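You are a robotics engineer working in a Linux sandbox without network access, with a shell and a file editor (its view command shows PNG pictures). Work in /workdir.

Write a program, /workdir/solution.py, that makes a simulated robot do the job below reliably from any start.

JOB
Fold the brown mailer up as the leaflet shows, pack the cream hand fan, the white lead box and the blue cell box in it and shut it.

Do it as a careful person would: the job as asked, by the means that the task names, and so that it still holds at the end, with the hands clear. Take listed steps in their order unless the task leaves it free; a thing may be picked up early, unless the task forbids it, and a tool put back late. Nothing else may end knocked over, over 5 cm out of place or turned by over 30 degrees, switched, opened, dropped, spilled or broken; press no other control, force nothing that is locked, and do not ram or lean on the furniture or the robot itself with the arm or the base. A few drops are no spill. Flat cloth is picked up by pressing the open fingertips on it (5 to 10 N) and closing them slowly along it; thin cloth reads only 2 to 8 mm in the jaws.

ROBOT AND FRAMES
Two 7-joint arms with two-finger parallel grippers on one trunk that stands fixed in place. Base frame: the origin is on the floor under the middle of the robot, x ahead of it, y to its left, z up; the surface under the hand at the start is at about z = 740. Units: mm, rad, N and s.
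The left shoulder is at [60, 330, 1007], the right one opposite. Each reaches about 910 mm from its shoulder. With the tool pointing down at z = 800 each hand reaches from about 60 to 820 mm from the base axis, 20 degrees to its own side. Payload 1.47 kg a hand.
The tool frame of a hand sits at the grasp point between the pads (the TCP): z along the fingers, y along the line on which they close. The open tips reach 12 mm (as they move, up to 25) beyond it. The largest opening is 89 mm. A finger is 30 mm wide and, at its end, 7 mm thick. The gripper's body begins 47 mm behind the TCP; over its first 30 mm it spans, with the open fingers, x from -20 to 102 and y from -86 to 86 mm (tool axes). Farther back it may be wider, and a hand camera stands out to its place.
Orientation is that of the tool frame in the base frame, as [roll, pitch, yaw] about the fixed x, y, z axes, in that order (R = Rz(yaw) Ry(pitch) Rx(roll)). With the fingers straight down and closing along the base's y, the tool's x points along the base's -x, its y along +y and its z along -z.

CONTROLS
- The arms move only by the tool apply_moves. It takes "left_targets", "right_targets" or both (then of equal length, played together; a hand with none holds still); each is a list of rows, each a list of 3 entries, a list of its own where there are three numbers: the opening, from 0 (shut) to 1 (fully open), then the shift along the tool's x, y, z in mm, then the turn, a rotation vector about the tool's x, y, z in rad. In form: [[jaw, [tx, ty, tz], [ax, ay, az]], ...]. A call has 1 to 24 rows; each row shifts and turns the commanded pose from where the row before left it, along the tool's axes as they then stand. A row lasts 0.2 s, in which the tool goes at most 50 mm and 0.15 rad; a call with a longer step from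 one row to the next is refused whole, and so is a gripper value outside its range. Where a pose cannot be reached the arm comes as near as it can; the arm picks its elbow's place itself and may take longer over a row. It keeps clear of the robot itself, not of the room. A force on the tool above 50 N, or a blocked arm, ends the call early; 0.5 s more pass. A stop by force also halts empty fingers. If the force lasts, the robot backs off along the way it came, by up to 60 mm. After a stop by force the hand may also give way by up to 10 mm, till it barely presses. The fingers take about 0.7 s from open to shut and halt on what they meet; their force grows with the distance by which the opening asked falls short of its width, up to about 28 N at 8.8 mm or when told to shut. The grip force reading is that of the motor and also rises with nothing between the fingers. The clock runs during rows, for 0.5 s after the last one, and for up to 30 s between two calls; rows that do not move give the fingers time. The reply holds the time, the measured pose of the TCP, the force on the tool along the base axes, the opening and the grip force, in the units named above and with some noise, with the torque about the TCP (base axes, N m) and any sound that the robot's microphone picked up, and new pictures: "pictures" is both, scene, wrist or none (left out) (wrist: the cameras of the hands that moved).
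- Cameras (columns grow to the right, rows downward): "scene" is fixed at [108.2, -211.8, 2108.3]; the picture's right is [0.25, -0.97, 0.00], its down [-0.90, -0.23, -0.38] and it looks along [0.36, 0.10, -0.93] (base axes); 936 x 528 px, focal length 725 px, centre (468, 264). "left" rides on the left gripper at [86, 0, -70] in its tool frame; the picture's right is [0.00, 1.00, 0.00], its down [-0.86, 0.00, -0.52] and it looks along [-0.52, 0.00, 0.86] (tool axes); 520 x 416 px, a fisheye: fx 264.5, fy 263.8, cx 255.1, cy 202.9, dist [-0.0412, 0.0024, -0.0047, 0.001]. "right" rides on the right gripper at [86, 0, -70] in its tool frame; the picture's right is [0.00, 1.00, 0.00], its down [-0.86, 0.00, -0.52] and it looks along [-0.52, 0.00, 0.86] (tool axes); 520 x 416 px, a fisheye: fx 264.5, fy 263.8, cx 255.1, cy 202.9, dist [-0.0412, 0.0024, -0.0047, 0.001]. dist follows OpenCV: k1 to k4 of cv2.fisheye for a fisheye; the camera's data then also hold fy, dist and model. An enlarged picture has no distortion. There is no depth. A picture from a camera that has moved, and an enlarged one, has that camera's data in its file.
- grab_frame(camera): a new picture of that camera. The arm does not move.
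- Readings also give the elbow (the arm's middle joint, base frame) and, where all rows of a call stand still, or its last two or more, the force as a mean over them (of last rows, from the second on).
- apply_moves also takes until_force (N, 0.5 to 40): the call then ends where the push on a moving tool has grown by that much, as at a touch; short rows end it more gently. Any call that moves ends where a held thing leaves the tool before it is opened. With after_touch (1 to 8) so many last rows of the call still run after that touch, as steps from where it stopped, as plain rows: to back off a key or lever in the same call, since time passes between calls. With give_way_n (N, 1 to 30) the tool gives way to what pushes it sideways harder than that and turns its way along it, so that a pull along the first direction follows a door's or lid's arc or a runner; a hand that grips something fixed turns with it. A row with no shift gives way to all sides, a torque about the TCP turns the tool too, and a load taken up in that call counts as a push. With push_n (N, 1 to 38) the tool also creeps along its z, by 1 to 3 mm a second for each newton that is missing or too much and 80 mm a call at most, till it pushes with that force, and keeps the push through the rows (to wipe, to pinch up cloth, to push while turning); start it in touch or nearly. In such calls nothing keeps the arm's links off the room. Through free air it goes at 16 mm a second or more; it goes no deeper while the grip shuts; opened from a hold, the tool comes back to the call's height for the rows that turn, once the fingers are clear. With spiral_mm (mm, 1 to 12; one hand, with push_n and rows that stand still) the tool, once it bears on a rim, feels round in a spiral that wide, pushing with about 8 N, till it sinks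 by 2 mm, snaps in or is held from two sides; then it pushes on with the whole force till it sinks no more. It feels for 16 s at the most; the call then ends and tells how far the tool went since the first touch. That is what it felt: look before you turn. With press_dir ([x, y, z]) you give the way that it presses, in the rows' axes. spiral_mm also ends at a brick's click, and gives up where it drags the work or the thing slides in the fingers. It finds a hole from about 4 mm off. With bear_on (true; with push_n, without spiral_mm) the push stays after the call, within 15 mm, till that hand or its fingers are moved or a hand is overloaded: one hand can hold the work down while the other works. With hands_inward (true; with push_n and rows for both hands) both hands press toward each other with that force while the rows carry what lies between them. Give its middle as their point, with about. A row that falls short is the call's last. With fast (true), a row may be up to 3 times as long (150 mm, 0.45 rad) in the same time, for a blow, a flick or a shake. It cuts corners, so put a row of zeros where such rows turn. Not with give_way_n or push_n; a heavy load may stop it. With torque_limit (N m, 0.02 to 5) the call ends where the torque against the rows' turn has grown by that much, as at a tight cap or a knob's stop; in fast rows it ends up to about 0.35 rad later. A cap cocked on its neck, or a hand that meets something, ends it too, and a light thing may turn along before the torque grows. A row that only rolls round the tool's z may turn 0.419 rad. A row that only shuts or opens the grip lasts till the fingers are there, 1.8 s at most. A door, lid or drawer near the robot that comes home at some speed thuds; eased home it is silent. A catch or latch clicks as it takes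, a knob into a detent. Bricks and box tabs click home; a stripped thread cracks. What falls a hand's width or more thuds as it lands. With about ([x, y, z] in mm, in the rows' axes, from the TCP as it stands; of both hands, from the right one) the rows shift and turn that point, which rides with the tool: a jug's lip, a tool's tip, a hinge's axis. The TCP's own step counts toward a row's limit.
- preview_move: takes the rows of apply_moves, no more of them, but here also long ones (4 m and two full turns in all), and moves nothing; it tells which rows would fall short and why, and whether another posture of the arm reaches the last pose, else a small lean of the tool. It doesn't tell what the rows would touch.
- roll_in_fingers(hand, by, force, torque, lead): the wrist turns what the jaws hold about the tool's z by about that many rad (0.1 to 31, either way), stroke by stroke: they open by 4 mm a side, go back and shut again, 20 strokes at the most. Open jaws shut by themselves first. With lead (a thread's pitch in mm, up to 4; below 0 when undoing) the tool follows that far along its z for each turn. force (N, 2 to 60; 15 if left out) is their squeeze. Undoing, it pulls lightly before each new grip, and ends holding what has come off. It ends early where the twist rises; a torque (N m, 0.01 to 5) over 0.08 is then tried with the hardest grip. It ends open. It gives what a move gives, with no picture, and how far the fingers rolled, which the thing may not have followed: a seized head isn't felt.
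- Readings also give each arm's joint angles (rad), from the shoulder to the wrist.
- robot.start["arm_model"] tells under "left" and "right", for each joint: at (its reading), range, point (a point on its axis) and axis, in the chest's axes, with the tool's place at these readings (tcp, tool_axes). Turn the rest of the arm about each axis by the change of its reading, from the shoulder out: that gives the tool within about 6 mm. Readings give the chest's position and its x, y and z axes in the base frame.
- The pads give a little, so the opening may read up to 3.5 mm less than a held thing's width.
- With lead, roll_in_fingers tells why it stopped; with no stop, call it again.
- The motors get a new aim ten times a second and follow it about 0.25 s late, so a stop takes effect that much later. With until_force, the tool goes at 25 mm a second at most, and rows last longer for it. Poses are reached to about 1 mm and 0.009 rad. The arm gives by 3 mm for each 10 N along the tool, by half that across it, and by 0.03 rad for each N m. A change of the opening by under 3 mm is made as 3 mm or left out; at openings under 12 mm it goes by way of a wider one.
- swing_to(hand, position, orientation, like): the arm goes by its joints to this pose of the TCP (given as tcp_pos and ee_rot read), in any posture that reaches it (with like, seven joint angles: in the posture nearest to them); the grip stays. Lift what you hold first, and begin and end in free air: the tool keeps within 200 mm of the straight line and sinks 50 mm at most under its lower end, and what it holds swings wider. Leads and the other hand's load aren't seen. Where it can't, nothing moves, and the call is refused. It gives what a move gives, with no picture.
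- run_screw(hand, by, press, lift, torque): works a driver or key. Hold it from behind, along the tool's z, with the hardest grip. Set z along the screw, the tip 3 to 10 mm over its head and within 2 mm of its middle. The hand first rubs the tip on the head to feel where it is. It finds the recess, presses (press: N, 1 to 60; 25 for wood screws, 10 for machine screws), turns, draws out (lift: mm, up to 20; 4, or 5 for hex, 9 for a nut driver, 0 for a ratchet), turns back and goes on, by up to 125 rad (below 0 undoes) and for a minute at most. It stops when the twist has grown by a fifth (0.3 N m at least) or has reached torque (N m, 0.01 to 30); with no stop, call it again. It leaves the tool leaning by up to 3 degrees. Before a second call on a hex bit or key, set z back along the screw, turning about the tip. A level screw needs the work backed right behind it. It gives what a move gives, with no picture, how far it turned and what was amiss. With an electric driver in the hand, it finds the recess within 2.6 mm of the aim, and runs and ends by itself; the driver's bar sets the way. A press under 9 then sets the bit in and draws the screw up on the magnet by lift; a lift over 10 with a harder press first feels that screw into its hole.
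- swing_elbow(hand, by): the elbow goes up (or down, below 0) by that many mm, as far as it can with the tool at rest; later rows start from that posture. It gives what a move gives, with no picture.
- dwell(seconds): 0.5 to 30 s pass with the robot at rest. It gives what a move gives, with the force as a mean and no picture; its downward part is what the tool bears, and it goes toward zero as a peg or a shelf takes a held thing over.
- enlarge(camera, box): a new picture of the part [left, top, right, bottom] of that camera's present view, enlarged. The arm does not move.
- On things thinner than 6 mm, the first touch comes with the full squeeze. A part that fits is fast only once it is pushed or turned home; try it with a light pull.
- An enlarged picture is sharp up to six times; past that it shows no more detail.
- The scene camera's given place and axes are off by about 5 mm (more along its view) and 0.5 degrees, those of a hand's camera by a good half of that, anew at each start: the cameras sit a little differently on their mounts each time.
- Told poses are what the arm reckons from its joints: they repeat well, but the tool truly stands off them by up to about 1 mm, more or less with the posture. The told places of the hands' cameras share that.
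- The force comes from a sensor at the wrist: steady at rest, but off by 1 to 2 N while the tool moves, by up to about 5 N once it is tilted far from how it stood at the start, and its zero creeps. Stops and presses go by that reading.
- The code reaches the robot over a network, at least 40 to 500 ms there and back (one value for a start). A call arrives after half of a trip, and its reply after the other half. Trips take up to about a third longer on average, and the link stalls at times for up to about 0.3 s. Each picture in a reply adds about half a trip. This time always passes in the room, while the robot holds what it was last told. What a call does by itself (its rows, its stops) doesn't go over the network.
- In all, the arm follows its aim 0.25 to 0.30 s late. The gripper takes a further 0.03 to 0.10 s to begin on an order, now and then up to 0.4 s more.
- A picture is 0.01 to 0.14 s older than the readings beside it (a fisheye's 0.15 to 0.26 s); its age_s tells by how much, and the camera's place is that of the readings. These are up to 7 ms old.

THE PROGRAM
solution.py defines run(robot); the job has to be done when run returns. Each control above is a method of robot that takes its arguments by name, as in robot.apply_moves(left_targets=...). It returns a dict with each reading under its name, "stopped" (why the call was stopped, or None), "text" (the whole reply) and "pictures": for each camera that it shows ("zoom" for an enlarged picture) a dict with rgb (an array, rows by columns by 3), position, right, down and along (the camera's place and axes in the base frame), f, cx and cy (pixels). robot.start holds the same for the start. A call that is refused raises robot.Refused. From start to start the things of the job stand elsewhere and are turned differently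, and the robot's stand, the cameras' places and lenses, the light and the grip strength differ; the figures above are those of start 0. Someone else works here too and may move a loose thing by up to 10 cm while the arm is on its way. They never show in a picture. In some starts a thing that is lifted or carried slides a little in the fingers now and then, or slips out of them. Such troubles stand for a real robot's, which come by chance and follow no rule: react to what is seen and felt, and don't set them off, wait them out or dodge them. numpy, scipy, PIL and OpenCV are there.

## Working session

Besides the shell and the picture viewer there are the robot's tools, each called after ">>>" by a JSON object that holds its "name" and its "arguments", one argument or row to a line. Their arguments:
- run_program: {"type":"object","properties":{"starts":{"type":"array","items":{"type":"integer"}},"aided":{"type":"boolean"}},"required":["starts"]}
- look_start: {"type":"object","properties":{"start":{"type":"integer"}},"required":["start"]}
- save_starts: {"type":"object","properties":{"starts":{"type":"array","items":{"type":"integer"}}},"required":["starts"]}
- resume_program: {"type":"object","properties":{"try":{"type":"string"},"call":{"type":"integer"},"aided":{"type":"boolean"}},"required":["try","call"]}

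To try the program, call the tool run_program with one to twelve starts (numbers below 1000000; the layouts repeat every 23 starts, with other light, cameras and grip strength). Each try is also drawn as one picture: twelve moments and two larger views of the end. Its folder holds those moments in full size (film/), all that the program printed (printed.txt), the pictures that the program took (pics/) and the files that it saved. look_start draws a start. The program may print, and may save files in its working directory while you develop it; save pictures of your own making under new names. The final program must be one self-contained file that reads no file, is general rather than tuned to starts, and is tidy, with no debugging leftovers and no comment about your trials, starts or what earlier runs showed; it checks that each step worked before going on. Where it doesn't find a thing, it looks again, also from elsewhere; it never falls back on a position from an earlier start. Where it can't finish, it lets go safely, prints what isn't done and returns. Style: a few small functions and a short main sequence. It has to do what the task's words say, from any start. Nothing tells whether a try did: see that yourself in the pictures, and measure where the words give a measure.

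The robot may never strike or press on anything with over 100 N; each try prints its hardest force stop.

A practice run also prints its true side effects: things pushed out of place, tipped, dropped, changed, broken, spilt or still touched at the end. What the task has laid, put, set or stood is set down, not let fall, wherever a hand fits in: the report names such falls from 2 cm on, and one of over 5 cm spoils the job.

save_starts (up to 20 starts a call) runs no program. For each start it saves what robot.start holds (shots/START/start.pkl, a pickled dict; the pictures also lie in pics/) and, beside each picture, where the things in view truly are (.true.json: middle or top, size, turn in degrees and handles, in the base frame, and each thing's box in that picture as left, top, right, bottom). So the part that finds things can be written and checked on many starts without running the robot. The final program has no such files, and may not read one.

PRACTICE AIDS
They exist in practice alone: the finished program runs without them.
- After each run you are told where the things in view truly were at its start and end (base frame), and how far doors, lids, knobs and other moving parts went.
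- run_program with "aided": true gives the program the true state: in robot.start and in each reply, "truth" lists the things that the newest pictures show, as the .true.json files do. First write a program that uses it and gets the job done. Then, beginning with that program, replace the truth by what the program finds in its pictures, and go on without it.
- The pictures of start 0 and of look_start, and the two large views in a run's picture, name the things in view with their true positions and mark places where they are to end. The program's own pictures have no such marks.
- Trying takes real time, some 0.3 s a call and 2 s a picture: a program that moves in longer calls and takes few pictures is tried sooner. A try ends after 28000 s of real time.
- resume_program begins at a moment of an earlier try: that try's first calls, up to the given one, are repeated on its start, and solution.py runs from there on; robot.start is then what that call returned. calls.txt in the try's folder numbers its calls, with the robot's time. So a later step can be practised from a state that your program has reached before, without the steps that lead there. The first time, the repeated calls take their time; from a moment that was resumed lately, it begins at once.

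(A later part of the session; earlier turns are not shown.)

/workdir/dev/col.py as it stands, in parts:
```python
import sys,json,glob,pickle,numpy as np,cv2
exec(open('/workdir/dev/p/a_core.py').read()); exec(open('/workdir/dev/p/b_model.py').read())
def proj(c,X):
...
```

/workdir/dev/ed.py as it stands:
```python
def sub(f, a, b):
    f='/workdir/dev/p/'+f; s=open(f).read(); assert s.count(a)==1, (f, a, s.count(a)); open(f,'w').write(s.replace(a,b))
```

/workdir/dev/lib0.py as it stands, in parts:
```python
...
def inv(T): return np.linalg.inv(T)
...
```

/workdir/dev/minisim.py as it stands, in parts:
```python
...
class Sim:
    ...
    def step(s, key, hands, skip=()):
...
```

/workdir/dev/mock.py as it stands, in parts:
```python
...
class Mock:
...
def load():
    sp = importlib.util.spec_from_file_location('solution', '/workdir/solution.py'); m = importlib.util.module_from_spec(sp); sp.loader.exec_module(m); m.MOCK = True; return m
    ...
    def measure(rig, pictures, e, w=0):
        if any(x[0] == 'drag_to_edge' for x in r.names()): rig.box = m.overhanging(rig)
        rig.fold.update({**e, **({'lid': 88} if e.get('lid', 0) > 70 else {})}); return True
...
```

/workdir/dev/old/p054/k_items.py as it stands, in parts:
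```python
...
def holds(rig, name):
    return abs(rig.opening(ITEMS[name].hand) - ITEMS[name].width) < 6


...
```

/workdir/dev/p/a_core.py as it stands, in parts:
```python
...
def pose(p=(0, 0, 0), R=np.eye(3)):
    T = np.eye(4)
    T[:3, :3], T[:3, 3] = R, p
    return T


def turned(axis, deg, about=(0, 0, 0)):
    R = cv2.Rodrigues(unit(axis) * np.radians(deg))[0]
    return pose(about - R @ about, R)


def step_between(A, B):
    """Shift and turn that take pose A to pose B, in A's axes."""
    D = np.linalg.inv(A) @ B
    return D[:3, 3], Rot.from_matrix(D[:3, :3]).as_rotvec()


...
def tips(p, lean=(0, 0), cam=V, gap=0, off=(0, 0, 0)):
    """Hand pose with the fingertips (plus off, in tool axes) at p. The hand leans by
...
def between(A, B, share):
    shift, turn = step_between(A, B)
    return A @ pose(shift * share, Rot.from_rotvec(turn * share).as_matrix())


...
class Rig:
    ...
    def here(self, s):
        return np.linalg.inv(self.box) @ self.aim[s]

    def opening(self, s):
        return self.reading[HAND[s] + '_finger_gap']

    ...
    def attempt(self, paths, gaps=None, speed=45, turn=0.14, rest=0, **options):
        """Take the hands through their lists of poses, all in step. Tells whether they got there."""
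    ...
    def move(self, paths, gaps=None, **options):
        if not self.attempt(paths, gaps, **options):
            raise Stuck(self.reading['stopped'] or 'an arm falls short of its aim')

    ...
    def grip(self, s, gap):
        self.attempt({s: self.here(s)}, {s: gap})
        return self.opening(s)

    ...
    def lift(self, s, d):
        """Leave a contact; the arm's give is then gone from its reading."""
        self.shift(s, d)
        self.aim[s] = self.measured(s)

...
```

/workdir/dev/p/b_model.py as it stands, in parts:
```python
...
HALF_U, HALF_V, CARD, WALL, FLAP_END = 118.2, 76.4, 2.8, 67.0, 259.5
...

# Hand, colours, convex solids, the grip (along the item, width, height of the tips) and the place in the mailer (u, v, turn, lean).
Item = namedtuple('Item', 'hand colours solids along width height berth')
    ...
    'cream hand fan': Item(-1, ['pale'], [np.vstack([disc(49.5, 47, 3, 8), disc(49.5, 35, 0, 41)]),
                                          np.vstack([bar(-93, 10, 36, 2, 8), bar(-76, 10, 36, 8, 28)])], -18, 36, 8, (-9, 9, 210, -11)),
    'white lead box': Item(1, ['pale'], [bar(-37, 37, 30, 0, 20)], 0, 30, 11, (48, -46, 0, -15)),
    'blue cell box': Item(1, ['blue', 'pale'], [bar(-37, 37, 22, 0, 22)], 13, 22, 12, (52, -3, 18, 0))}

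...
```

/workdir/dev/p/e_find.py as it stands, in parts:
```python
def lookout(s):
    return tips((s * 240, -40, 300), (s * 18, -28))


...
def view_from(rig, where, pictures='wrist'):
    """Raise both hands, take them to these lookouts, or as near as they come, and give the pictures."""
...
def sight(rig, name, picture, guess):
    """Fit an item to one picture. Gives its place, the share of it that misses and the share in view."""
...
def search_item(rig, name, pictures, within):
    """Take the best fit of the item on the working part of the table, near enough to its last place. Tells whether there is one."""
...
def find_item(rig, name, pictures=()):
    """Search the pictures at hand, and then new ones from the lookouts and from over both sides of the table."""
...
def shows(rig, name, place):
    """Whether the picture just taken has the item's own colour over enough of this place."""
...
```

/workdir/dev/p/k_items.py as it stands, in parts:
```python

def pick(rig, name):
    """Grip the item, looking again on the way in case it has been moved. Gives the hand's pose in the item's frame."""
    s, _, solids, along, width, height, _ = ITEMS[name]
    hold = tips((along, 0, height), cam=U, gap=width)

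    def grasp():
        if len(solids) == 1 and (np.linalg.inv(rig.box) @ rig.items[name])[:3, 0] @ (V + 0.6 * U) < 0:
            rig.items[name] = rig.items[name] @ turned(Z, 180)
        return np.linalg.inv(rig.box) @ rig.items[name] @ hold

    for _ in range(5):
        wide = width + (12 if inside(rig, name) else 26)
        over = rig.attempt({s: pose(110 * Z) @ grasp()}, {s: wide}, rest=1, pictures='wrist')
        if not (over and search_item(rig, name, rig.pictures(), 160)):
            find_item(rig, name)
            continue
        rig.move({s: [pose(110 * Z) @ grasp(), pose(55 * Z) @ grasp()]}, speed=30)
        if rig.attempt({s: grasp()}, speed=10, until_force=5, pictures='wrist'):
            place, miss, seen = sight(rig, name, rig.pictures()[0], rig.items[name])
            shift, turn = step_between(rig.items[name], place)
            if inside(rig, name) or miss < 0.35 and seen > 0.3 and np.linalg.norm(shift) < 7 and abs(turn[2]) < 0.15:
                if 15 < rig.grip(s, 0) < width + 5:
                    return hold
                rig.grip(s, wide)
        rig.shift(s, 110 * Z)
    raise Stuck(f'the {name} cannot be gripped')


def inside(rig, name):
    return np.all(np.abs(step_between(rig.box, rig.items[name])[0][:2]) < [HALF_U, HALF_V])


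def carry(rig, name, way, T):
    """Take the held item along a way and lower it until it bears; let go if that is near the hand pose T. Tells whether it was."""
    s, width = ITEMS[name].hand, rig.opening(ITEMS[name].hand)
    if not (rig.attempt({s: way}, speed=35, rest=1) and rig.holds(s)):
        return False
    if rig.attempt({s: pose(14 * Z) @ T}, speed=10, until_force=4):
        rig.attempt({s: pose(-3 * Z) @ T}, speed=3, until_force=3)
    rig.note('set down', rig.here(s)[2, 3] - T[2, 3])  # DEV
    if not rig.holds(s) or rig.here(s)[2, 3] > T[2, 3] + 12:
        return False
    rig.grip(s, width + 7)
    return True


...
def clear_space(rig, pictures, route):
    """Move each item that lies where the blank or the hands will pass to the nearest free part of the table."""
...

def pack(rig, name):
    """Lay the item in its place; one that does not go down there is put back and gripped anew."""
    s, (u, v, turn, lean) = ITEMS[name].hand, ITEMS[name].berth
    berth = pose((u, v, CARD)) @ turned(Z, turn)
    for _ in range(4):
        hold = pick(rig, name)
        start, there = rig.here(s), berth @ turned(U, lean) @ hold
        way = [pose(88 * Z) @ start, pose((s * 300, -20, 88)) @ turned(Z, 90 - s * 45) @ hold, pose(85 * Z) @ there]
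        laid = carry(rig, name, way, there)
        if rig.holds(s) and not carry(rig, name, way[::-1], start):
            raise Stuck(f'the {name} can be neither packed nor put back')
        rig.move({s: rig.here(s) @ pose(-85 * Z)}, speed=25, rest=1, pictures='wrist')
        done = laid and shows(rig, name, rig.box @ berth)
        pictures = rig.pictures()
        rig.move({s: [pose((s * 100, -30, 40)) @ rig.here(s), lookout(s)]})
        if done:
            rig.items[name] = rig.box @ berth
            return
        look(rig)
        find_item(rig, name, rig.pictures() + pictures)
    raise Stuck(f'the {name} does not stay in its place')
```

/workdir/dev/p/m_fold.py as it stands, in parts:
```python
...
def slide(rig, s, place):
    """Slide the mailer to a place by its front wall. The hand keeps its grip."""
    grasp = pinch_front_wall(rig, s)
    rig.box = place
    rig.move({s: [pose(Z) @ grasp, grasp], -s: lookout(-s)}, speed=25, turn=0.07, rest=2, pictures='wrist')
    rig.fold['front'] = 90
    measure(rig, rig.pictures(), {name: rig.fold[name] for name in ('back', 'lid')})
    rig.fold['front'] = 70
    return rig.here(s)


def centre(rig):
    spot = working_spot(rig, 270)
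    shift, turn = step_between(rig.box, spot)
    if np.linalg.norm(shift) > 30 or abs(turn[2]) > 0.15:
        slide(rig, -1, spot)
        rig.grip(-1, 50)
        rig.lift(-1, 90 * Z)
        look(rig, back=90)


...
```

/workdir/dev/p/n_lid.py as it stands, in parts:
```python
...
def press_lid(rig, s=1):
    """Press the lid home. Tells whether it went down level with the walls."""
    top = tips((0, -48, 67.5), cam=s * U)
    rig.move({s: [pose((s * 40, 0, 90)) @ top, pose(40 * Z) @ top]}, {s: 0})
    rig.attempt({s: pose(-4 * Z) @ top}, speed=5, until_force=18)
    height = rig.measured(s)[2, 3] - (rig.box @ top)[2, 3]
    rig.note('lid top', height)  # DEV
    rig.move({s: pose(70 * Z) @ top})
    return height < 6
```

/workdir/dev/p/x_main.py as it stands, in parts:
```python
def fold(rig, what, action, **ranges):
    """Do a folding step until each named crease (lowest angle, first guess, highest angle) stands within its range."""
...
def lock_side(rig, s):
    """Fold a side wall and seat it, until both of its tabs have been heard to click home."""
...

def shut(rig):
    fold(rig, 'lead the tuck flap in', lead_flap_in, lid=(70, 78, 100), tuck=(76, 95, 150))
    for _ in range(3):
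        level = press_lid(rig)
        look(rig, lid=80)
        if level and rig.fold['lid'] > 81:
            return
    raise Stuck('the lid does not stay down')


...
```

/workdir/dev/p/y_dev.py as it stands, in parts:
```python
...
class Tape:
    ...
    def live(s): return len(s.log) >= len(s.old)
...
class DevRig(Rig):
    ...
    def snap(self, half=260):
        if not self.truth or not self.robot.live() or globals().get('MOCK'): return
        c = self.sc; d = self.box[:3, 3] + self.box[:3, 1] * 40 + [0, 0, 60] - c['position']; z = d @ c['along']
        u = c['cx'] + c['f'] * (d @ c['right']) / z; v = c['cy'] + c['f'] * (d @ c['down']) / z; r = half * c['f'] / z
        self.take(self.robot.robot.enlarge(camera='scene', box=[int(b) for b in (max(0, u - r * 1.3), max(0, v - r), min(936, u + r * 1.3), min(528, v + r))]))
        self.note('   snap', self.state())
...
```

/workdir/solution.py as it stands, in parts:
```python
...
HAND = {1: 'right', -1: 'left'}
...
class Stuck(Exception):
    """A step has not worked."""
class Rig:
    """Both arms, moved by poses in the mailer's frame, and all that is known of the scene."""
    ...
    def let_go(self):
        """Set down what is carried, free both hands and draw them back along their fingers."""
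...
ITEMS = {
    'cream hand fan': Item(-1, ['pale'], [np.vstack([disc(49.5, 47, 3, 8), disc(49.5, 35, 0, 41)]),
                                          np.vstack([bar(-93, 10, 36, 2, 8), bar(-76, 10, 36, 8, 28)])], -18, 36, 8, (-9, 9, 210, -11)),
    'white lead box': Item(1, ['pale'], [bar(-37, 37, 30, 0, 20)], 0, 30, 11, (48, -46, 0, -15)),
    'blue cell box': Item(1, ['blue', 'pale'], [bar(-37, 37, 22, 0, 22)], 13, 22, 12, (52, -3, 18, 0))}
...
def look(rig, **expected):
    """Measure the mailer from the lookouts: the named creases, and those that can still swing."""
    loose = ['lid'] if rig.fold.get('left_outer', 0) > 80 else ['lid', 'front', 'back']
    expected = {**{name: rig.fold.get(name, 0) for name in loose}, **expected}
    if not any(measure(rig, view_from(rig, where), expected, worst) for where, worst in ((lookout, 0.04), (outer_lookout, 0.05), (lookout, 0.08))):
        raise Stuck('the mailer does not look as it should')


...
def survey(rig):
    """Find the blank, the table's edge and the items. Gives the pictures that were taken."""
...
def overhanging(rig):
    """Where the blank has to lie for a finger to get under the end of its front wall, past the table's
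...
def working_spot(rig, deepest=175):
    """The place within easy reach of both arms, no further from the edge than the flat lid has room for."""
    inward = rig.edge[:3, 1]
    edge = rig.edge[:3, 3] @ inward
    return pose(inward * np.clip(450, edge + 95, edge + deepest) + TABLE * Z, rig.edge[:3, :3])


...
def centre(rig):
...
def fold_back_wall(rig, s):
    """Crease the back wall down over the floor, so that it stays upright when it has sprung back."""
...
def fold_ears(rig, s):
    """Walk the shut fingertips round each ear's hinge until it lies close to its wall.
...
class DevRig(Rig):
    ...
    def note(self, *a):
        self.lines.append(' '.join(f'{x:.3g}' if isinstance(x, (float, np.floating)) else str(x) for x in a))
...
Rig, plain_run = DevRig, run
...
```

```bash
cd /workdir; cat dev/mock.py; sed -n 1,200p dev/msim.py | head -150; wc -l dev/minisim.py dev/msim.py
```

```text
import sys, pickle, json, glob, numpy as np, importlib.util, io, contextlib
from scipy.spatial.transform import Rotation as Rot
sys.path.insert(0, '/workdir/dev')
from lib0 import fk, ik, LO, HI, pose
EDGES = dict(zip(range(23), [350,200,300,300,300,350,400,300,350,300,200,300,300,400,350,350,300,300,450,350,300,300,300]))
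STRAIGHT = 1.15
class Mock:
    class Refused(Exception): pass
    def __init__(s, n):
        s.start = pickle.load(open(f'/workdir/shots/{n}/start.pkl', 'rb')); s.tr = {}
        for f in glob.glob(f'/workdir/shots/{n}/pics/*.true.json'):
            for v in json.load(open(f)).values():
                if isinstance(v, list): s.tr.update({x['name']: x for x in v})
        s.q = {h: np.array(s.start[h + '_joint angles']) for h in ('left', 'right')}
        s.T = {h: pose(s.start[h + '_tcp_pos'], Rot.from_euler('xyz', s.start[h + '_ee_rot']).as_matrix()) for h in s.q}
        s.gap = {h: 88.8 for h in s.q}; s.t = 0; s.n = 0; s.bad = {}; s.log = []
    def names(s):
        f = sys._getframe(); names = []
        while f:
            if f.f_code.co_filename.endswith('solution.py'): names.append((f.f_code.co_name, f.f_lineno, f.f_locals))
            f = f.f_back
        return [n for n in names if n[0] not in ('f', 'call', 'move', 'attempt', 'shift', 'grip', 'press', 'bear', 'lift', 'swing')]
    def reply(s):
        s.n += 1; N = s.names(); width = next((s.m.ITEMS[n[2]['name']].width for n in N if n[0] in ('pick', 'park', 'pack', 'carry')), 3)
        r = dict(time=s.t, stopped=None, text='', pictures=s.start['pictures'], heard='click, click')
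        for h in s.q:
            r[h + '_tcp_pos'] = s.T[h][:3, 3].tolist(); r[h + '_ee_rot'] = Rot.from_matrix(s.T[h][:3, :3]).as_euler('xyz').tolist()
            r[h + '_finger_gap'] = s.gap[h] or width; r[h + '_contact_force'] = [0, 0, 0.]; r[h + '_joint angles'] = s.q[h].tolist()
        return r
    def solve(s, h, key):
        q, e = ik(h, s.T[h], s.q[h], np.array([0, 0.2, -0.2, 0, 0, 0, 0]), 25)
        if q[3] < 0.45: q2 = q.copy(); q2[1] -= 0.3; q2[3] = 1.0; q, e = ik(h, s.T[h], q2, np.array([0, 0.2, -0.2, 0, 0, 0, 0]), 25)
        s.q[h] = q; m = np.minimum(q - LO, HI - q)
        why = 'reach' if e > 0.01 else f'J{m.argmin()+1}' if m.min() < 0.08 else 'straight' if q[3] < STRAIGHT else None
        if why: s.bad.setdefault(f'{key} {h[0]} {why}', 0); s.bad[f'{key} {h[0]} {why}'] += 1
    def apply_moves(s, left_targets=None, right_targets=None, **kw):
        rows = {h: r for h, r in (('left', left_targets), ('right', right_targets)) if r}; key = '%s:%d' % s.names()[0][:2]
        for i in range(len(next(iter(rows.values())))):
            for h, r in rows.items():
                j, d, w = r[i]; assert np.linalg.norm(d) <= 50.01 and np.linalg.norm(w) <= 0.1501 and 0 <= j <= 1
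                s.T[h] = s.T[h] @ pose(d, Rot.from_rotvec(w).as_matrix()); s.gap[h] = j * 88.8; s.solve(h, key)
            s.t += 0.2; s.log.append((key, dict(s.T), dict(s.gap), dict(s.q)))
        s.t += 0.7
        return s.reply()
    def swing_to(s, hand, position, orientation, like=None):
        s.T[hand] = pose(position, Rot.from_euler('xyz', orientation).as_matrix()); s.q[hand] = ik(hand, s.T[hand], like)[0]; s.solve(hand, 'swing'); s.t += 4
        return s.reply()
    def __getattr__(s, k): return lambda **a: s.reply()
def load():
    sp = importlib.util.spec_from_file_location('solution', '/workdir/solution.py'); m = importlib.util.module_from_spec(sp); sp.loader.exec_module(m); m.MOCK = True; return m
def play(m, n):
    r = Mock(n); r.m = m; b = r.tr['brown mailer']; yaw = -45 if n == 18 else -90
    def place(k): x = r.tr[k]; return m.on_table(*x['centre'][:2], x['yaw'] + 90 * ('fan' in k))
    def measure(rig, pictures, e, w=0):
        if any(x[0] == 'drag_to_edge' for x in r.names()): rig.box = m.overhanging(rig)
        rig.fold.update({**e, **({'lid': 88} if e.get('lid', 0) > 70 else {})}); return True
    def item(rig, k, p, w): rig.items.setdefault(k, place(k)); return True
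    m.search_blank = lambda *a: place('brown mailer'); m.calibrate = lambda *a: True; m.measure = measure; m.search_item = item; m.shows = lambda *a: True; m.SNAP = ()
    m.find_edge = lambda *a: m.on_table(0, 0, yaw) @ m.pose(EDGES[n] * m.V); m.sight = lambda rig, k, p, g, *a, **b: (g, 0, 1)
    m.votes = lambda rig, p, frame, reach, step, *a: np.float32(np.add.outer(frame[:3, 1] @ rig.edge[:3, 1] * np.arange(-reach, reach + 1, step), frame[:3, 0] @ rig.edge[:3, 1] * np.arange(-reach, reach + 1, step)) + (frame - rig.edge)[:3, 3] @ rig.edge[:3, 1] > 0)
    out = io.StringIO()
    with contextlib.redirect_stdout(out): m.run(r)
    return r, out.getvalue()
if __name__ == '__main__':
    m = load()
    for n in map(int, sys.argv[1:]):
        r, out = play(m, n); print(n, EDGES[n], f'{r.t:.0f}s {r.n} calls', sum('park' in l for l in m.DevRig.me.lines) // 2, 'parked', r.bad, out[:out.index('[')])
"""msim.py START 'python statements' [preset angles]: plays them on the stand-in"""
import sys, io, contextlib, time; sys.path.insert(0, '/workdir/dev')
from mock import *; import minisim as ms
from lib0 import between, gap as dist
def play(n, code, preset='', verbose=True, move=None):
    m = load(); m.MOCK = True; m.EDGE = 9999; r = Mock(n); rig = m.DevRig(r); rig.box = rig.true_box()
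    import os
    if os.environ.get('SPOT'): rig.box = m.pose((float(os.environ['SPOT']), 0, 740)) @ m.turned(m.Z, -90)
    things = {}
    for x in r.start['truth']:
        if x['name'] in ('cream hand fan', 'white lead box', 'blue cell box'):
            things[x['name'].split()[-2].upper().replace('HAND', 'FAN')] = (np.array(x['centre'], float), Rot.from_euler('z', x['yaw'], degrees=True).as_matrix(), np.array(x['size']) / 2., 0)
    if os.environ.get('SPOT'): things = {k: (np.array([rig.box[0, 3] + 50, 400 if k == 'FAN' else -340, v[0][2]]), *v[1:]) for k, v in things.items()}
    sim = ms.Sim(rig.box, things); out = sys.stdout; st = dict(i=0, T=dict(r.T), g=dict(r.gap), hold=None, on=False)
    for kv in preset.split():
        k, v = kv.split('='); i = ms.NAMES.index(k.rstrip('!')); sim.th[i] = np.radians(float(v)); (sim.top if float(v) > 0 else sim.low)[i] = np.radians((float(v) + 5 * np.sign(float(v))) / 0.56)
        if k.endswith('!'): sim.lock[i] = sim.th[i]
    def flush():
        for key, T, g, q in r.log[st['i']:]:
            k = int(max(max(dist(st['T'][h], T[h])[0] / 4, dist(st["T"][h], T[h])[1] / (0.006 if st["hold"] and st["hold"][0] == h else 0.03), abs(st['g'][h] - g[h]) / 6 if abs(st['g'][h] - g[h]) else 0) for h in T)) + 1
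            for j in range(1, k + 1):
                Tj = {h: between(st['T'][h], T[h], j / k) for h in T}; gj = {h: st['g'][h] + (g[h] - st['g'][h]) * j / k for h in T}
                if st['hold']:
                    h, D = st['hold']; sim.B = Tj[h] @ D
                    if gj[h] > 10: st['hold'] = None; sim.lock.pop(1, None)
                elif not np.allclose(sim.B, B0): sim.B = between(sim.B, B0, 0.3)
                sim.step(key, {h: ms.parts(h, Tj[h], gj[h], q[h]) for h in T}, skip=[(st['hold'][0], 'pad')] if st['hold'] else ())
            for h in T:
                if 'pinch_front' in key and not os.environ.get('NOHOLD') and st['g'][h] > 20 and g[h] < 5: st['hold'] = (h, np.linalg.inv(T[h]) @ sim.B); sim.lock[1] = np.pi / 2
            st['T'], st['g'] = T, g
        st['i'] = len(r.log)
        for key, rep in sim.rep.items():
            rep = {k: v for k, v in rep.items() if not ('pad>' in k and (v < 0 or v < 1.8 and not verbose)) and (verbose or v > -1)}
            if rep: print('  ', key, ' '.join(f'{k}:{v:.1f}' for k, v in sorted(rep.items(), key=lambda x: -x[1])[:7]), file=out)
        sim.rep = {}
    def snap(tag='', *a, **k): flush(); print(f'[{tag}]', sim.angles(), file=out)
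    def swing(s, T, old=rig.swing): flush(); old(s, T); st['T'], st['g'] = dict(r.T), dict(r.gap)
    B0 = rig.box.copy(); rig.snap = snap; rig.say = lambda t: None; rig.swing = swing; rig.true_box = lambda: B0
    s = 1 if rig.box[0, 0] < 0 else -1
    env = dict(vars(m), rig=rig, s=s, sim=sim, ms=ms)
    exec(compile('for h in HAND: rig.swing(h, rest_pose(h)); rig.grip(h, 0)\n' + code, 'solution.py', 'exec'), env); snap('end')
    print(f'start {n} s={s} {r.t:.0f}s', r.bad)
if __name__ == '__main__':
    for n in sys.argv[1].split(','): play(int(n), sys.argv[2], sys.argv[3] if len(sys.argv) > 3 else '', len(sys.argv) <= 4)
  127 dev/minisim.py
   44 dev/msim.py
  171 total
```

View /workdir/runs/082_start18/pics/000_scene.png

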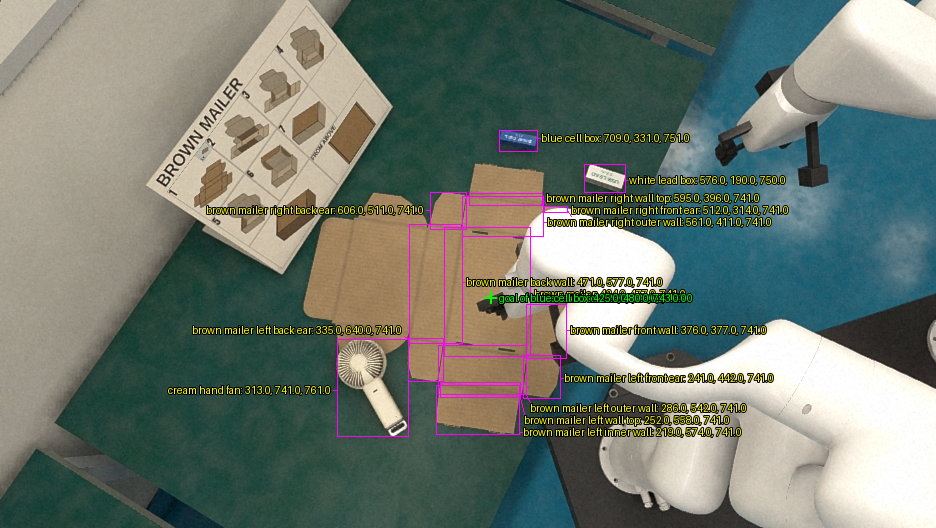

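```bash
cd /workdir; cat dev/lib0.py; python3 dev/mock.py 18 0 6 13 | cut -c1-1500; python3 - <<'E'
import json,glob
for n in range(23):
    tr={}
    for f in glob.glob(f'/workdir/shots/{n}/pics/*.true.json'):
        for v in json.load(open(f)).values():
            if isinstance(v,list): tr.update({x['name']:x for x in v})
    print(n, [(k[:9],[int(c) for c in tr[k]['centre'][:2]], tr[k].get('yaw')) for k in tr if 'brown mailer ' not in k and (n==18 or k=='brown mailer')])
E
```

```text
import numpy as np, cv2, pickle, time
from scipy.spatial.transform import Rotation as Rot
np.set_printoptions(precision=1, suppress=True, linewidth=200)

def unit(v):
    v = np.asarray(v, float); return v / np.linalg.norm(v)
def pose(p, R):
    T = np.eye(4); T[:3, :3] = R; T[:3, 3] = p; return T
def axes(z, x):
    z = unit(z); x = np.asarray(x, float); x = unit(x - z * (x @ z))
    return np.column_stack([x, np.cross(z, x), z])
def rot(axis, deg):
    return Rot.from_rotvec(unit(axis) * np.radians(deg)).as_matrix()
def inv(T): return np.linalg.inv(T)
def between(A, B, s):
    rv = Rot.from_matrix(A[:3, :3].T @ B[:3, :3]).as_rotvec()
    return pose(A[:3, 3] + s * (B[:3, 3] - A[:3, 3]), A[:3, :3] @ Rot.from_rotvec(rv * s).as_matrix())
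def gap(A, B):
    return np.linalg.norm(A[:3, 3] - B[:3, 3]), Rot.from_matrix(A[:3, :3].T @ B[:3, :3]).magnitude()
H = ('left', 'right')
class Rig:
    def __init__(s, robot):
        s.robot = robot; s.r = robot.start; s.truth = {}
        s.cmd = {h: s.at(h) for h in H}
        s.jaw = {h: min(1, s.r[h + '_finger_gap'] / 88.8) for h in H}
        s.n = 0
        s.note(s.r, 0)
    def note(s, r, k=1):
        s.n += k
        if 'left_tcp_pos' in r: s.r = r
        for x in r.get('truth', []) or []: s.truth[x['name']] = x
        s.last = r
        for l in r.get('text', '').split('\n'):
            if 'sound' in l.lower() or 'heard' in l.lower(): print('   SOUND', s.n, l)
        return r
    def at(s, h):
        return pose(s.r[h + '_tcp_pos'], Rot.from_euler('xyz', s.r[h + '_ee_rot']).as_matrix())
    def force(s, h): return np.array(s.r[h + '_contact_force'])
    def move(s, left=None, right=None, step=45, turn=0.14, jaw={}, hold=0, quiet=False, **kw):
        paths = {h: (p if isinstance(p, list) else [p]) for h, p in zip(H, (left, right)) if p is not None}
        n = max(len(p) for p in paths.values())
        rows = {h: [] for h in paths}; cur = {h: s.cmd[h] for h in paths}; poses = {h: [] for h in paths}
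        for h in jaw: s.jaw[h] = jaw[h]
        for i in range(n):
            goal = {h: p[min(i, len(p) - 1)] for h, p in paths.items()}
            k = max(1, max(int(np.ceil(max(gap(cur[h], goal[h])[0] / step, gap(cur[h], goal[h])[1] / turn) - 1e-6)) for h in paths))
            for h in paths:
                A = cur[h]
                for j in range(1, k + 1):
                    B = between(A, goal[h], j / k); D = inv(cur[h]) @ B
                    rows[h].append([float(s.jaw[h]), D[:3, 3].tolist(), Rot.from_matrix(D[:3, :3]).as_rotvec().tolist()])
                    cur[h] = B; poses[h].append(B)
        for h in paths:
            for _ in range(hold):
                rows[h].append([float(s.jaw[h]), [0, 0, 0], [0, 0, 0]]); poses[h].append(cur[h])
        N = len(rows[h]); pics = kw.pop('pictures', None)
        for a in range(0, N, 24):
            args = {h + '_targets': rows[h][a:a + 24] for h in paths}
            if pics and a + 24 >= N: args['pictures'] = pics
            r = s.note(s.robot.apply_moves(**args, **kw))
            if r['stopped'] or 'out of reach' in r['text']:
                print('STOPPED', s.n, r['stopped'] or [l for l in r['text'].split('\n') if 'out of reach' in l])
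                for h in paths: s.cmd[h] = s.at(h)
                return r
            for h in paths: s.cmd[h] = poses[h][min(a + 23, N - 1)]
        for h in paths:
            d, an = gap(s.cmd[h], s.at(h))
            if 'push_n' in kw or 'give_way_n' in kw: s.cmd[h] = s.at(h)
            elif (d > 4 or an > 0.04) and not quiet and np.linalg.norm(s.force(h)) < 3: print('OFF', s.n, h, round(d, 1), round(an, 3), [l for l in r['text'].split('\n') if not l.startswith(('left_', 'right_', 'chest', 'time'))])
        return r
    def grip(s, h, j, n=1):
        return s.move(**{h: s.cmd[h]}, jaw={h: j}, hold=n - 1)
    def swing(s, h, T, **kw):
        r = s.note(s.robot.swing_to(hand=h, position=T[:3, 3].tolist(), orientation=Rot.from_matrix(T[:3, :3]).as_euler('xyz').tolist(), **kw))
        s.cmd[h] = s.at(h); return r
    def frame(s, cam='scene'):
        return s.note(s.robot.grab_frame(camera=cam))['pictures'][cam]
    def zoom(s, p, half, cam='scene'):
        c = s.robot.start['pictures']['scene'] if 'scene' in s.robot.start['pictures'] else None
        if c is None:
            if not hasattr(s, 'sc'): s.sc = s.frame()
            c = s.sc
        d = np.asarray(p) - c['position']; z = d @ c['along']
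        u = c['cx'] + c['f'] * (d @ c['right']) / z; v = c['cy'] + c['f'] * (d @ c['down']) / z
        r = half * c['f'] / z
        box = [max(0, u - r * 1.77), max(0, v - r), min(936, u + r * 1.77), min(528, v + r)]
        return s.note(s.robot.enlarge(camera='scene', box=[int(b) for b in box]))['pictures']['zoom']
    def box(s):
        m = s.truth['brown mailer']
        return pose([m['centre'][0], m['centre'][1], 740], rot([0, 0, 1], m['yaw']))
    def show(s, tag=''):
        t = {x['name']: x for x in s.last.get('truth', []) or []}
        m = t.get('brown mailer')
        print(f"[{s.n}] {tag} t={s.r['time']}", (m['centre'], m['yaw'], m['tilt']) if m else '',
              ' '.join(f"{''.join(w[0] for w in k.split()[2:-1])}{k.split()[-1]}={x['now']:.0f}" for k, x in sorted(t.items()) if 'now' in x))

PTS = np.array([[0,0,0],[0,0,0],[0,0,293],[52.5,0,293],[-25,0,635.5],[-25,0,635.5],[-101,0,732.5]], float)
LO = np.array([-3.054,-2.024,-3.054,-0.052,-3.054,-1.658,-3.054]); HI = np.array([3.054,2.059,3.054,3.159,3.054,3.106,3.054])
def rodr(a, t):
    K = np.array([[0,-a[2],a[1]],[a[2],0,-a[0]],[-a[1],a[0],0]])
    return np.eye(3) + np.sin(t)*K + (1-np.cos(t))*K@K
def fk(h, q):
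    sg = -1 if h == 'left' else 1
    R = np.eye(3); p = np.array([60, -330*sg, 1007.]); P = []; A = []
    for i in range(7):
        a = np.array([0,1,0.]) if i % 2 else np.array([0,0,sg*1.])
        c = R @ PTS[i] + p; P.append(c); A.append(R @ a)
        R = R @ rodr(a, q[i]); p = c - R @ PTS[i]
    return pose(R @ [-101,0,882.3] + p, R @ np.diag([-1,-1,1.])), np.array(P), np.array(A)
def ik(h, T, q, pref=None, it=60):
    q = np.array(q, float)
    for _ in range(it):
        M, P, A = fk(h, q)
        e = np.r_[(T[:3,3]-M[:3,3])/300, Rot.from_matrix(T[:3,:3] @ M[:3,:3].T).as_rotvec()]
        J = np.vstack([np.cross(A, M[:3,3]-P).T/300, A.T])
        Ji = J.T @ np.linalg.inv(J @ J.T + 1e-3*np.eye(6))
        dq = Ji @ e
        if pref is not None:
            w = np.array([0,0.3,1,0,0.5,0,0]); dq += (np.eye(7) - Ji @ J) @ (0.3*w*(pref-q))
        q += dq * min(1, 0.4/max(1e-9, np.abs(dq).max()))
        if np.abs(dq).max() < 2e-4: break
    return q, np.linalg.norm(e)
def posture(h, T, j3=-0.3):
    sg = -1 if h == 'left' else 1
    d = T[:3,3] - [60, -330*sg, 0]
    q = np.array([sg*np.arctan2(d[1], d[0]), 0.2, 0, 2.1, 0, 0.8, 0])
    best = None
    for j7 in (0, -2, 2):
        q[6] = j7
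        r, e = ik(h, T, q, np.array([0,0.2,j3,0,0,0,0]), 150)
        r[[0,2,4,6]] = (r[[0,2,4,6]] + np.pi) % (2*np.pi) - np.pi
        m = min((r-LO).min(), (HI-r).min())
        sc = (e < 0.01) * 10 + min(m, 0.3) - 0.05*abs(r[4])
        if best is None or sc > best[0]: best = (sc, r, e, m)
    return best[1:]
def go(g, h, T, j3=-0.3):
    q, e, m = posture(h, T, j3)
    t0 = g.r['time']
    r = g.swing(h, T, like=q.tolist())
    if e > 0.01 or m < 0.1 or r['stopped']: print('swing', h, np.round(q, 2).tolist(), round(e, 3), round(m, 2), r['stopped'] or '')
    if gap(g.at(h), T)[0] < 3: g.cmd[h] = T

def tipz(gapmm): return np.sqrt(55**2 - (gapmm/2 - 8.9)**2) - 29.8
class Ctx:
    def __init__(s, g, B): s.g, s.B = g, B
    def P(s, p, x=(1,0,0), zd=(0,0,-1), gap=0, side=0, off=(0,0,0)):
        """pose that puts the tip (side=0: middle; +-1: pad edge of the finger on tool +-y) at p"""
        R = axes(zd, x)
        return s.B @ pose(np.array(p, float) - R @ (np.array([0, side*gap/2, tipz(gap)]) + off), R)
    def F(s, h): return s.B[:3,:3].T @ s.g.force(h)
    def loc(s, h, side=0):
        T = inv(s.B) @ s.g.at(h); gp = s.g.r[h + '_finger_gap']
        return T[:3,3] + T[:3,:3] @ [0, side*gp/2, tipz(gp)]

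def shifted(T, d):
    T = T.copy(); T[:3,3] += d; return T
def press(g, h, want, n=3):
    """drive the force on the tool (base axes) to want"""
    for _ in range(n):
        e = g.force(h) - want
        if np.abs(e).max() < 1.5: break
        g.move(**{h: shifted(g.cmd[h], e * [0.4, 0.4, 0.33])}, step=5, quiet=True)

def bear(g, h, n, d=(0, 0, -1), hold=4):
    """keep pressing with n newtons along d (base axes)"""
    return g.move(**{h: g.cmd[h]}, push_n=n, bear_on=True, press_dir=(g.cmd[h][:3,:3].T @ unit(d)).tolist(), hold=hold)

def wzoom(g, h, p, half=60):
    """enlarged hand picture round the tool point p"""
    d = np.array(p, float) - [86, 0, -70]
    x, y, z = d @ [0, 1, 0], d @ [-0.86, 0, -0.52], d @ [-0.52, 0, 0.86]
    r = np.hypot(x, y); th = np.arctan2(r, z); th *= 1 - 0.0412 * th**2
    u, v = 255 + 264.5 * th * x / r, 203 + 264 * th * y / r
    return g.note(g.robot.enlarge(camera=h, box=[int(max(0, u - half*1.25)), int(max(0, v - half)), int(min(520, u + half*1.25)), int(min(416, v + half))]))['pictures']['zoom']
18 450 39s 25 calls 0 parked {'view_from:397 r straight': 2, 'view_from:397 r reach': 38, 'view_from:400 r reach': 3, 'let_go:195 r reach': 4} Not done: there is no room to set the white lead box aside

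0 350 454s 247 calls 0 parked {'view_from:397 r straight': 2, 'view_from:400 r straight': 1, 'carry:593 l J7': 6, 'carry:594 l J7': 6, 'carry:598 l J7': 1, 'pack:656 l J7': 5, 'pack:659 l J7': 2} 
6 400 466s 256 calls 1 parked {'fold_back_wall:813 r straight': 1} 
13 400 476s 266 calls 1 parked {'fold_back_wall:813 r straight': 1} 
0 [('brown mai', [495, -150], -64.0)]
1 [('brown mai', [350, 66], -97.0)]
2 [('brown mai', [479, -7], -65.0)]
3 [('brown mai', [428, -12], -78.0)]
4 [('brown mai', [452, 93], -78.0)]
5 [('brown mai', [514, 52], -69.0)]
6 [('brown mai', [530, -21], -84.0)]
7 [('brown mai', [495, 70], -87.0)]
8 [('brown mai', [519, -93], -119.0)]
9 [('brown mai', [416, 52], -85.0)]
10 [('brown mai', [378, 1], -82.0)]
11 [('brown mai', [477, -23], -93.0)]
12 [('brown mai', [484, 29], -114.0)]
13 [('brown mai', [508, -63], -86.0)]
14 [('brown mai', [525, 75], -99.0)]
15 [('brown mai', [504, 82], -60.0)]
16 [('brown mai', [440, 95], -102.0)]
17 [('brown mai', [493, 33], -98.0)]
18 [('brown mai', [424, 477], -25.0), ('cream han', [313, 741], -75.0), ('white lea', [576, 190], 52.0), ('blue cell', [709, 331], 60.0)]
19 [('brown mai', [505, -117], -77.0)]
20 [('brown mai', [421, -23], -101.0)]
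21 [('brown mai', [450, 19], -84.0)]
22 [('brown mai', [473, 145], -72.0)]
```

```bash
cd /workdir; cat dev/ed.py; cp -r dev/p dev/old/p081; python3 - <<'E'
import sys; sys.path.insert(0,'dev')
from ed import sub
sub('k_items.py', "T[2, 3] + 12:", "T[2, 3] + 15:")
s=open('dev/p/x_main.py').read()
a=s.index('def shut(rig):'); 
s=s[:a]+'''def prepare(rig):
    pictures = survey(rig)
    clear_space(rig, pictures, [rig.box, overhanging(rig), working_spot(rig), working_spot(rig, 270)])
    look(rig)


def raise_walls(rig):
    sides, ears = cycle(HAND), {f'{side}_back_ear': (-80, -38, 30) for side in HAND.values()}
    fold(rig, 'raise the front wall', fold_front_wall, front=(58, 75, 100))
    fold(rig, 'raise the back wall', lambda rig: fold_back_wall(rig, next(sides)), back=(80, 97, 110), **ears)


def turn_ears_in(rig):
    centre(rig)
    for s, side in HAND.items():
        fold(rig, f'turn the {side} ears in', lambda rig: fold_ears(rig, s), **{f'{side}_{end}_ear': (66, 83, 130) for end in ('front', 'back')})


def lock_sides(rig):
    for s in HAND:
        lock_side(rig, s)
    rig.fold.update(front=89, back=90, left_outer=90, right_outer=90, lid=0)


def pack_items(rig):
    for name in ITEMS:
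        rig.note('==', name)  # DEV
        pack(rig, name)


def bend_lid_flaps(rig):
    look(rig, left_wing=0, right_wing=0, lid=0)
    fold(rig, 'bend the wings in', fold_wings, left_wing=(45, 58, 110), right_wing=(45, 58, 110))
    fold(rig, 'bend the tuck flap in', fold_tuck, left_wing=(87, 100, 125), right_wing=(87, 93, 125), tuck=(45, 60, 100), lid=(-15, 0, 15))


def shut_lid(rig):
    fold(rig, 'lead the tuck flap in', lead_flap_in, lid=(70, 78, 100), tuck=(76, 95, 150))
    for _ in range(3):
        level = press_lid(rig)
        look(rig, lid=80)
        if level and rig.fold['lid'] > 81:
            return
    raise Stuck('the lid does not stay down')


def run(robot):
    rig, steps = Rig(robot), [prepare, raise_walls, turn_ears_in, lock_sides, pack_items, bend_lid_flaps, shut_lid]
    try:
        while steps:
            steps[0](rig)
            steps.pop(0)
    except Stuck as trouble:
        print(f'Stopped: {trouble}. Not done:', ', '.join(step.__name__.replace('_', ' ') for step in steps))
        with suppress(Stuck):
            rig.let_go()
'''
open('dev/p/x_main.py','w').write(s)
sub('n_lid.py', "return height < 6", "return height < 7")
E
cat > dev/final <<'E'
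#!/bin/bash
# final : the program without the development aids
cd /workdir; cat $(ls dev/p/*.py | grep -v -E "y_dev|z_exp") | grep -v "# DEV" | python3 -c "
import sys,re
open('solution.py','w').write(re.sub(r'\n{4,}', '\n\n\n', sys.stdin.read()))"; python3 -m py_compile solution.py; wc solution.py
E
chmod +x dev/final; dev/final; grep -n -E "note|snap|compare|\.last\b" solution.py; python3 -m pyflakes solution.py 2>&1 | head; dev/mk; python3 dev/mock.py 0 | cut -c1-300; for r in runs/0[5-8]*; do grep -h -E "carry:.*left the tool" $r/log.txt 2>/dev/null | sed -E "s/^/$(basename $r) /" | cut -c1-130; done
```

```text
def sub(f, a, b):
    f='/workdir/dev/p/'+f; s=open(f).read(); assert s.count(a)==1, (f, a, s.count(a)); open(f,'w').write(s.replace(a,b))
 1031  6920 49473 solution.py
python3.13: No module named pyflakes
0 350 454s 247 calls 0 parked {'view_from:397 r straight': 2, 'view_from:400 r straight': 1, 'carry:593 l J7': 6, 'carry:594 l J7': 6, 'carry:598 l J7': 1, 'pack:656 l J7': 5, 'pack:659 l J7': 2} 
061_start39 196 t425 carry:584 r[313   9  98] F[ 1 -1  0] g0 !! stopped in row 12 (right hand): the held thing left the tool; the 
079_start62 19 t57 carry:590 l[-313   71   38] F[0 0 0] g0 !! stopped in row 4 (left hand): the held thing left the tool; the comm
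079_start62 44 t108 carry:590 r[436  80  43] F[0 0 0] g0 !! stopped in row 3 (right hand): the held thing left the tool; the comma
080_start62 209 t536 carry:591 r[161  -4 101] F[ 1 -1  0] g0 !! stopped in row 10 (right hand): the held thing left the tool; the 
081_start65 193 t408 carry:591 l[-343   63   96] F[0 0 0] g0 !! stopped in row 4 (left hand): the held thing left the tool; the co
```

```bash
cd /workdir; python3 - <<'E'
import sys; sys.path.insert(0,'dev')
from ed import sub
sub('b_model.py', "(u, v, turn, lean)", "(u, v, turn)")
sub('b_model.py', "(-9, 9, 210, -11)", "(-9, 9, 210)")
sub('b_model.py', "(48, -46, 0, -15)", "(48, -46, 0)")
sub('b_model.py', "(52, -3, 18, 0)", "(52, -3, 18)")
s=open('dev/p/k_items.py').read()
a=s.index('def pick('); b=s.index('def carry(')
s=s[:a]+'''def inside(place):
    return np.all(np.abs(place[:2, 3]) < [HALF_U, HALF_V])


def lies(rig, name):
    return np.linalg.inv(rig.box) @ rig.items[name]


def holding(name, place, walled):
    """The hand's pose round an item at this place. Between walls it leans away from the near one and from the lid."""
    lean = np.clip(0.48 * (place[:3, 3] + 15 * V) @ place[:3, 1], -15, 15) * walled
    return place @ turned(U, lean) @ tips((ITEMS[name].along, 0, ITEMS[name].height), cam=U, gap=ITEMS[name].width)


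def pick(rig, name, walls=False):
    """Grip the item, looking again on the way in case it has been moved."""
    s, width = ITEMS[name].hand, ITEMS[name].width

    def grasp():
        if len(ITEMS[name].solids) == 1 and lies(rig, name)[:3, 0] @ (U if walled else V + 0.6 * U) < 0:
            rig.items[name] = rig.items[name] @ turned(Z, 180)
        return holding(name, pose(walled * CARD * Z) @ lies(rig, name), walled)

    for _ in range(5):
        if walls:
            make_room(rig, name)
        walled = walls and inside(lies(rig, name))
        wide = width + (12 if walled else 26)
        over = rig.attempt({s: pose(110 * Z) @ grasp()}, {s: wide}, rest=1, pictures='wrist')
        if not (over and search_item(rig, name, rig.pictures(), 160)):
            find_item(rig, name)
            continue
        rig.move({s: [pose(110 * Z) @ grasp(), pose(55 * Z) @ grasp()]}, speed=30)
        if rig.attempt({s: grasp()}, speed=10, until_force=5, pictures='wrist'):
            place, miss, seen = sight(rig, name, rig.pictures()[0], rig.items[name])
            shift, turn = step_between(rig.items[name], place)
            if walled or miss < 0.35 and seen > 0.3 and np.linalg.norm(shift) < 7 and abs(turn[2]) < 0.15:
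                if 15 < rig.grip(s, 0) < width + 5:
                    return
                rig.grip(s, wide)
        rig.shift(s, 110 * Z)
    raise Stuck(f'the {name} cannot be gripped')


def make_room(rig, name):
    """Slide the mailer sideways from an item that lies too close outside it for the hand to get down."""
    u, v, _ = lies(rig, name)[:3, 3]
    if abs(u) < 215 and -140 < v < 180 and not inside(lies(rig, name)):
        view_from(rig, lookout)
        move_mailer(rig, 1, rig.box @ pose((u - 245 * np.sign(u)) * U))
        find_item(rig, name, rig.pictures())


'''+s[b:]
a=s.index('def pack(')
s=s[:a]+'''def pack(rig, name):
    """Lay the item in its place; one that does not go down there is put back and gripped anew."""
    s, (u, v, turn) = ITEMS[name].hand, ITEMS[name].berth
    berth = pose((u, v, CARD)) @ turned(Z, turn)
    there, beside = holding(name, berth, True), holding(name, pose((s * 300, -20, 88)) @ turned(Z, 90 - s * 45), False)
    for _ in range(4):
        pick(rig, name, walls=True)
        start = rig.here(s)
        way = [pose(88 * Z) @ start, *[beside] * (not inside(start)), pose(85 * Z) @ there]
        laid = carry(rig, name, way, there)
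        if rig.holds(s) and not carry(rig, name, way[::-1], start):
            raise Stuck(f'the {name} can be neither packed nor put back')
        rig.move({s: rig.here(s) @ pose(-85 * Z)}, speed=25, rest=1, pictures='wrist')
        done = laid and shows(rig, name, rig.box @ berth)
        pictures = rig.pictures()
        rig.move({s: [pose((s * 100, -30, 40)) @ rig.here(s), lookout(s)]})
        if done:
            rig.items[name] = rig.box @ berth
            return
        look(rig)
        find_item(rig, name, rig.pictures() + pictures)
    raise Stuck(f'the {name} does not stay in its place')
'''
open('dev/p/k_items.py','w').write(s)
sub('m_fold.py', """    rig.fold['front'] = 90
    measure(rig, rig.pictures(), {name: rig.fold[name] for name in ('back', 'lid')})
    rig.fold['front'] = 70
    return rig.here(s)
""", """    free, rig.fold['front'] = rig.fold['front'], 90
    measure(rig, rig.pictures(), {name: rig.fold[name] for name in ('back', 'lid')})
    rig.fold['front'] = free
    return rig.here(s)


def move_mailer(rig, s, place):
    slide(rig, s, place)
    rig.grip(s, 50)
    rig.lift(s, 90 * Z)
    look(rig, back=90)
""")
sub('m_fold.py', """def centre(rig):""", "def centre(rig, s):")
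sub('m_fold.py', """        slide(rig, -1, spot)
        rig.grip(-1, 50)
        rig.lift(-1, 90 * Z)
        look(rig, back=90)
""", "        move_mailer(rig, s, spot)\n")
sub('x_main.py', "    centre(rig)\n", "    centre(rig, -1)\n")
sub('x_main.py', "    look(rig, left_wing=0", "    centre(rig, 1)\n    look(rig, left_wing=0")
E
dev/mk; python3 dev/mock.py 0 | cut -c1-300;  dev/cut 081_start63 "== cream" "== bend the wings" 70 150; grep -n "^19[0-9] " runs/081_start63/calls.txt | head -12
```

```text
0 350 454s 247 calls 0 parked {'view_from:397 r straight': 2, 'view_from:400 r straight': 1, 'carry:612 l J7': 2, 'carry:614 l J7': 8, 'carry:615 l J7': 6, 'carry:619 l J7': 1, 'pack:678 l J7': 5, 'pack:681 l J7': 3} 
== cream hand fan
191 t464 pick:568 l[-450  146  121] F[0 0 0] g62
sight cream hand fan left [609.4 444.  138.1] 0.525 0.985
sight cream hand fan left [604.9 446.9 -39.4] 0.0234 0.984
192 t465 pick:572 l[-451  146   66] F[0 0 0] g62
193 t468 pick:573 l[-451  145   11] F[0 0 0] g62
sight cream hand fan left [605.4 447.4 -39.1] 0.149 0.809
194 t471 pick:577 l[-451  145    7] F[0 0 0] g36
195 t477 carry:591 l[ 7 17 95] F[ 0  0 -1] g36
   moved cream hand fan [-10.7   3.4 108. ] yaw 120 tilt 13
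196 t478 carry:591 l[ 7 17 94] F[ 0  0 -1] g36
197 t481 carry:593 l[ 7 17 24] F[ 0  0 -1] g36
   moved cream hand fan [-9.7  3.4 37. ] yaw 121 tilt 12
198 t483 carry:594 l[ 7 17 17] F[0 0 0] g36 !! stopped in row 4 (left hand): touch
   moved cream hand fan [-10.7   4.4  30. ] yaw 121 tilt 12
set down 6.45
199 t484 carry:598 l[ 7 17 18] F[0 0 0] g43
   moved cream hand fan [-11.6   6.4  24. ] yaw 122 tilt 4
200 t486 pack:656 l[ 15   3 101] F[0 0 0] g43
shows 0.843 2.56e+03
201 t491 pack:659 l[-240  -40  300] F[0 0 0] g43
== white lead box
202 t493 pick:568 r[346   6 123] F[0 0 0] g56
sight white lead box right [ 469.2 -339.6  133.7] 0.0445 0.97
203 t495 pick:572 r[345   6  69] F[1 0 0] g56
204 t498 pick:573 r[345   6  13] F[0 0 0] g56
sight white lead box right [ 469.7 -340.   -46.3] 0.0732 0.992
205 t500 pick:577 r[345   6  10] F[0 0 0] g30
206 t503 carry:591 r[ 48 -44  99] F[1 0 0] g30
   moved white lead box [ 49.2 -44.   99. ] yaw 180 tilt 16
207 t507 carry:593 r[ 48 -44  28] F[1 0 0] g30
   moved white lead box [ 49.2 -45.   28. ] yaw 180 tilt 16
208 t509 carry:594 r[ 48 -44  17] F[ 1 -1  1] g30 !! stopped in row 6 (right hand): touch
   moved white lead box [ 49.2 -44.   17. ] yaw 180 tilt 15
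set down 3.16
209 t510 carry:598 r[ 48 -44  17] F[1 0 0] g36
   moved white lead box [ 49.2 -47.   13. ] yaw 181 tilt 0
210 t512 pack:656 r[ 48 -22  99] F[ 1 -1  0] g36
shows 0.831 1.79e+03
211 t517 pack:659 r[240 -41 300] F[-1  2  0] g36
== blue cell box
212 t519 pick:568 r[349 174 123] F[1 0 0] g48
sight blue cell box right [ 623.2 -334.6  153.8] 0.0512 0.999
213 t521 pick:572 r[350 174  69] F[0 0 0] g48
214 t524 pick:573 r[350 173  14] F[0 0 0] g48
sight blue cell box right [ 624.5 -334.9  -26.3] 0.0455 0.998
215 t526 pick:577 r[349 173  12] F[0 0 0] g22
216 t530 carry:591 r[ 63   2 100] F[ 1  0 -1] g22
   moved blue cell box [51.2 -2.  99. ] yaw 198 tilt 0
217 t534 carry:593 r[64  2 28] F[0 0 0] g22
   moved blue cell box [52.2 -2.  27. ] yaw 198 tilt 0
218 t536 carry:594 r[64  2 15] F[0 0 1] g22 !! stopped in row 6 (right hand): touch
   moved blue cell box [52.2 -2.  14. ] yaw 198 tilt 0
set down -0.16
219 t537 carry:598 r[64  2 15] F[0 0 0] g29
220 t539 pack:656 r[ 64   1 100] F[0 0 0] g29
shows 0.835 1.22e+03
221 t543 pack:659 r[239 -40 300] F[-1  2 -1] g29
LOOK [455.    5.2 -88.6] moved [0.1 1.2 0.1] miss 0.007 seen 0.80 l=-1 lw=1 rw=1 | true d=[ 0.2 -0.  -0.4] t0 lfe=90 liw=92 low=90 lwt=87 rfe=90 riw=9
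== bend the wings in
190:190 444.6 s apply_moves
191:191 445.7 s swing_elbow
192:192 447.5 s swing_elbow
193:193 449.2 s apply_moves
194:194 454.5 s apply_moves
195:195 456.9 s apply_moves
196:196 459.1 s apply_moves
197:197 463.5 s apply_moves
198:198 465.4 s apply_moves
199:199 468.5 s apply_moves
```

```bash
cd /workdir; cat > dev/p/z_exp.py <<'E'
DROPS = {'cream hand fan': [0.45], 'white lead box': [0.62], 'blue cell box': [0.85]}
plain_carry = carry
def carry(rig, name, way, T):
    s = ITEMS[name].hand
    if rig.robot.live() and DROPS[name] and len(way) == 3:
        rig.attempt({s: way[:2] + [between(way[1], way[2], DROPS[name].pop(0))]}, speed=35)
        rig.grip(s, rig.opening(s) + 14); rig.grip(s, 0); rig.note('DROPPED', name); rig.snap(200)
        return False
    return plain_carry(rig, name, way, T)
def bend_lid_flaps(rig):
    centre(rig, 1); rig.snap(200); raise Stuck('test over')
E
dev/rp 081_start63 190
```

```text
REPLAY = ('081_start63', 190)
```

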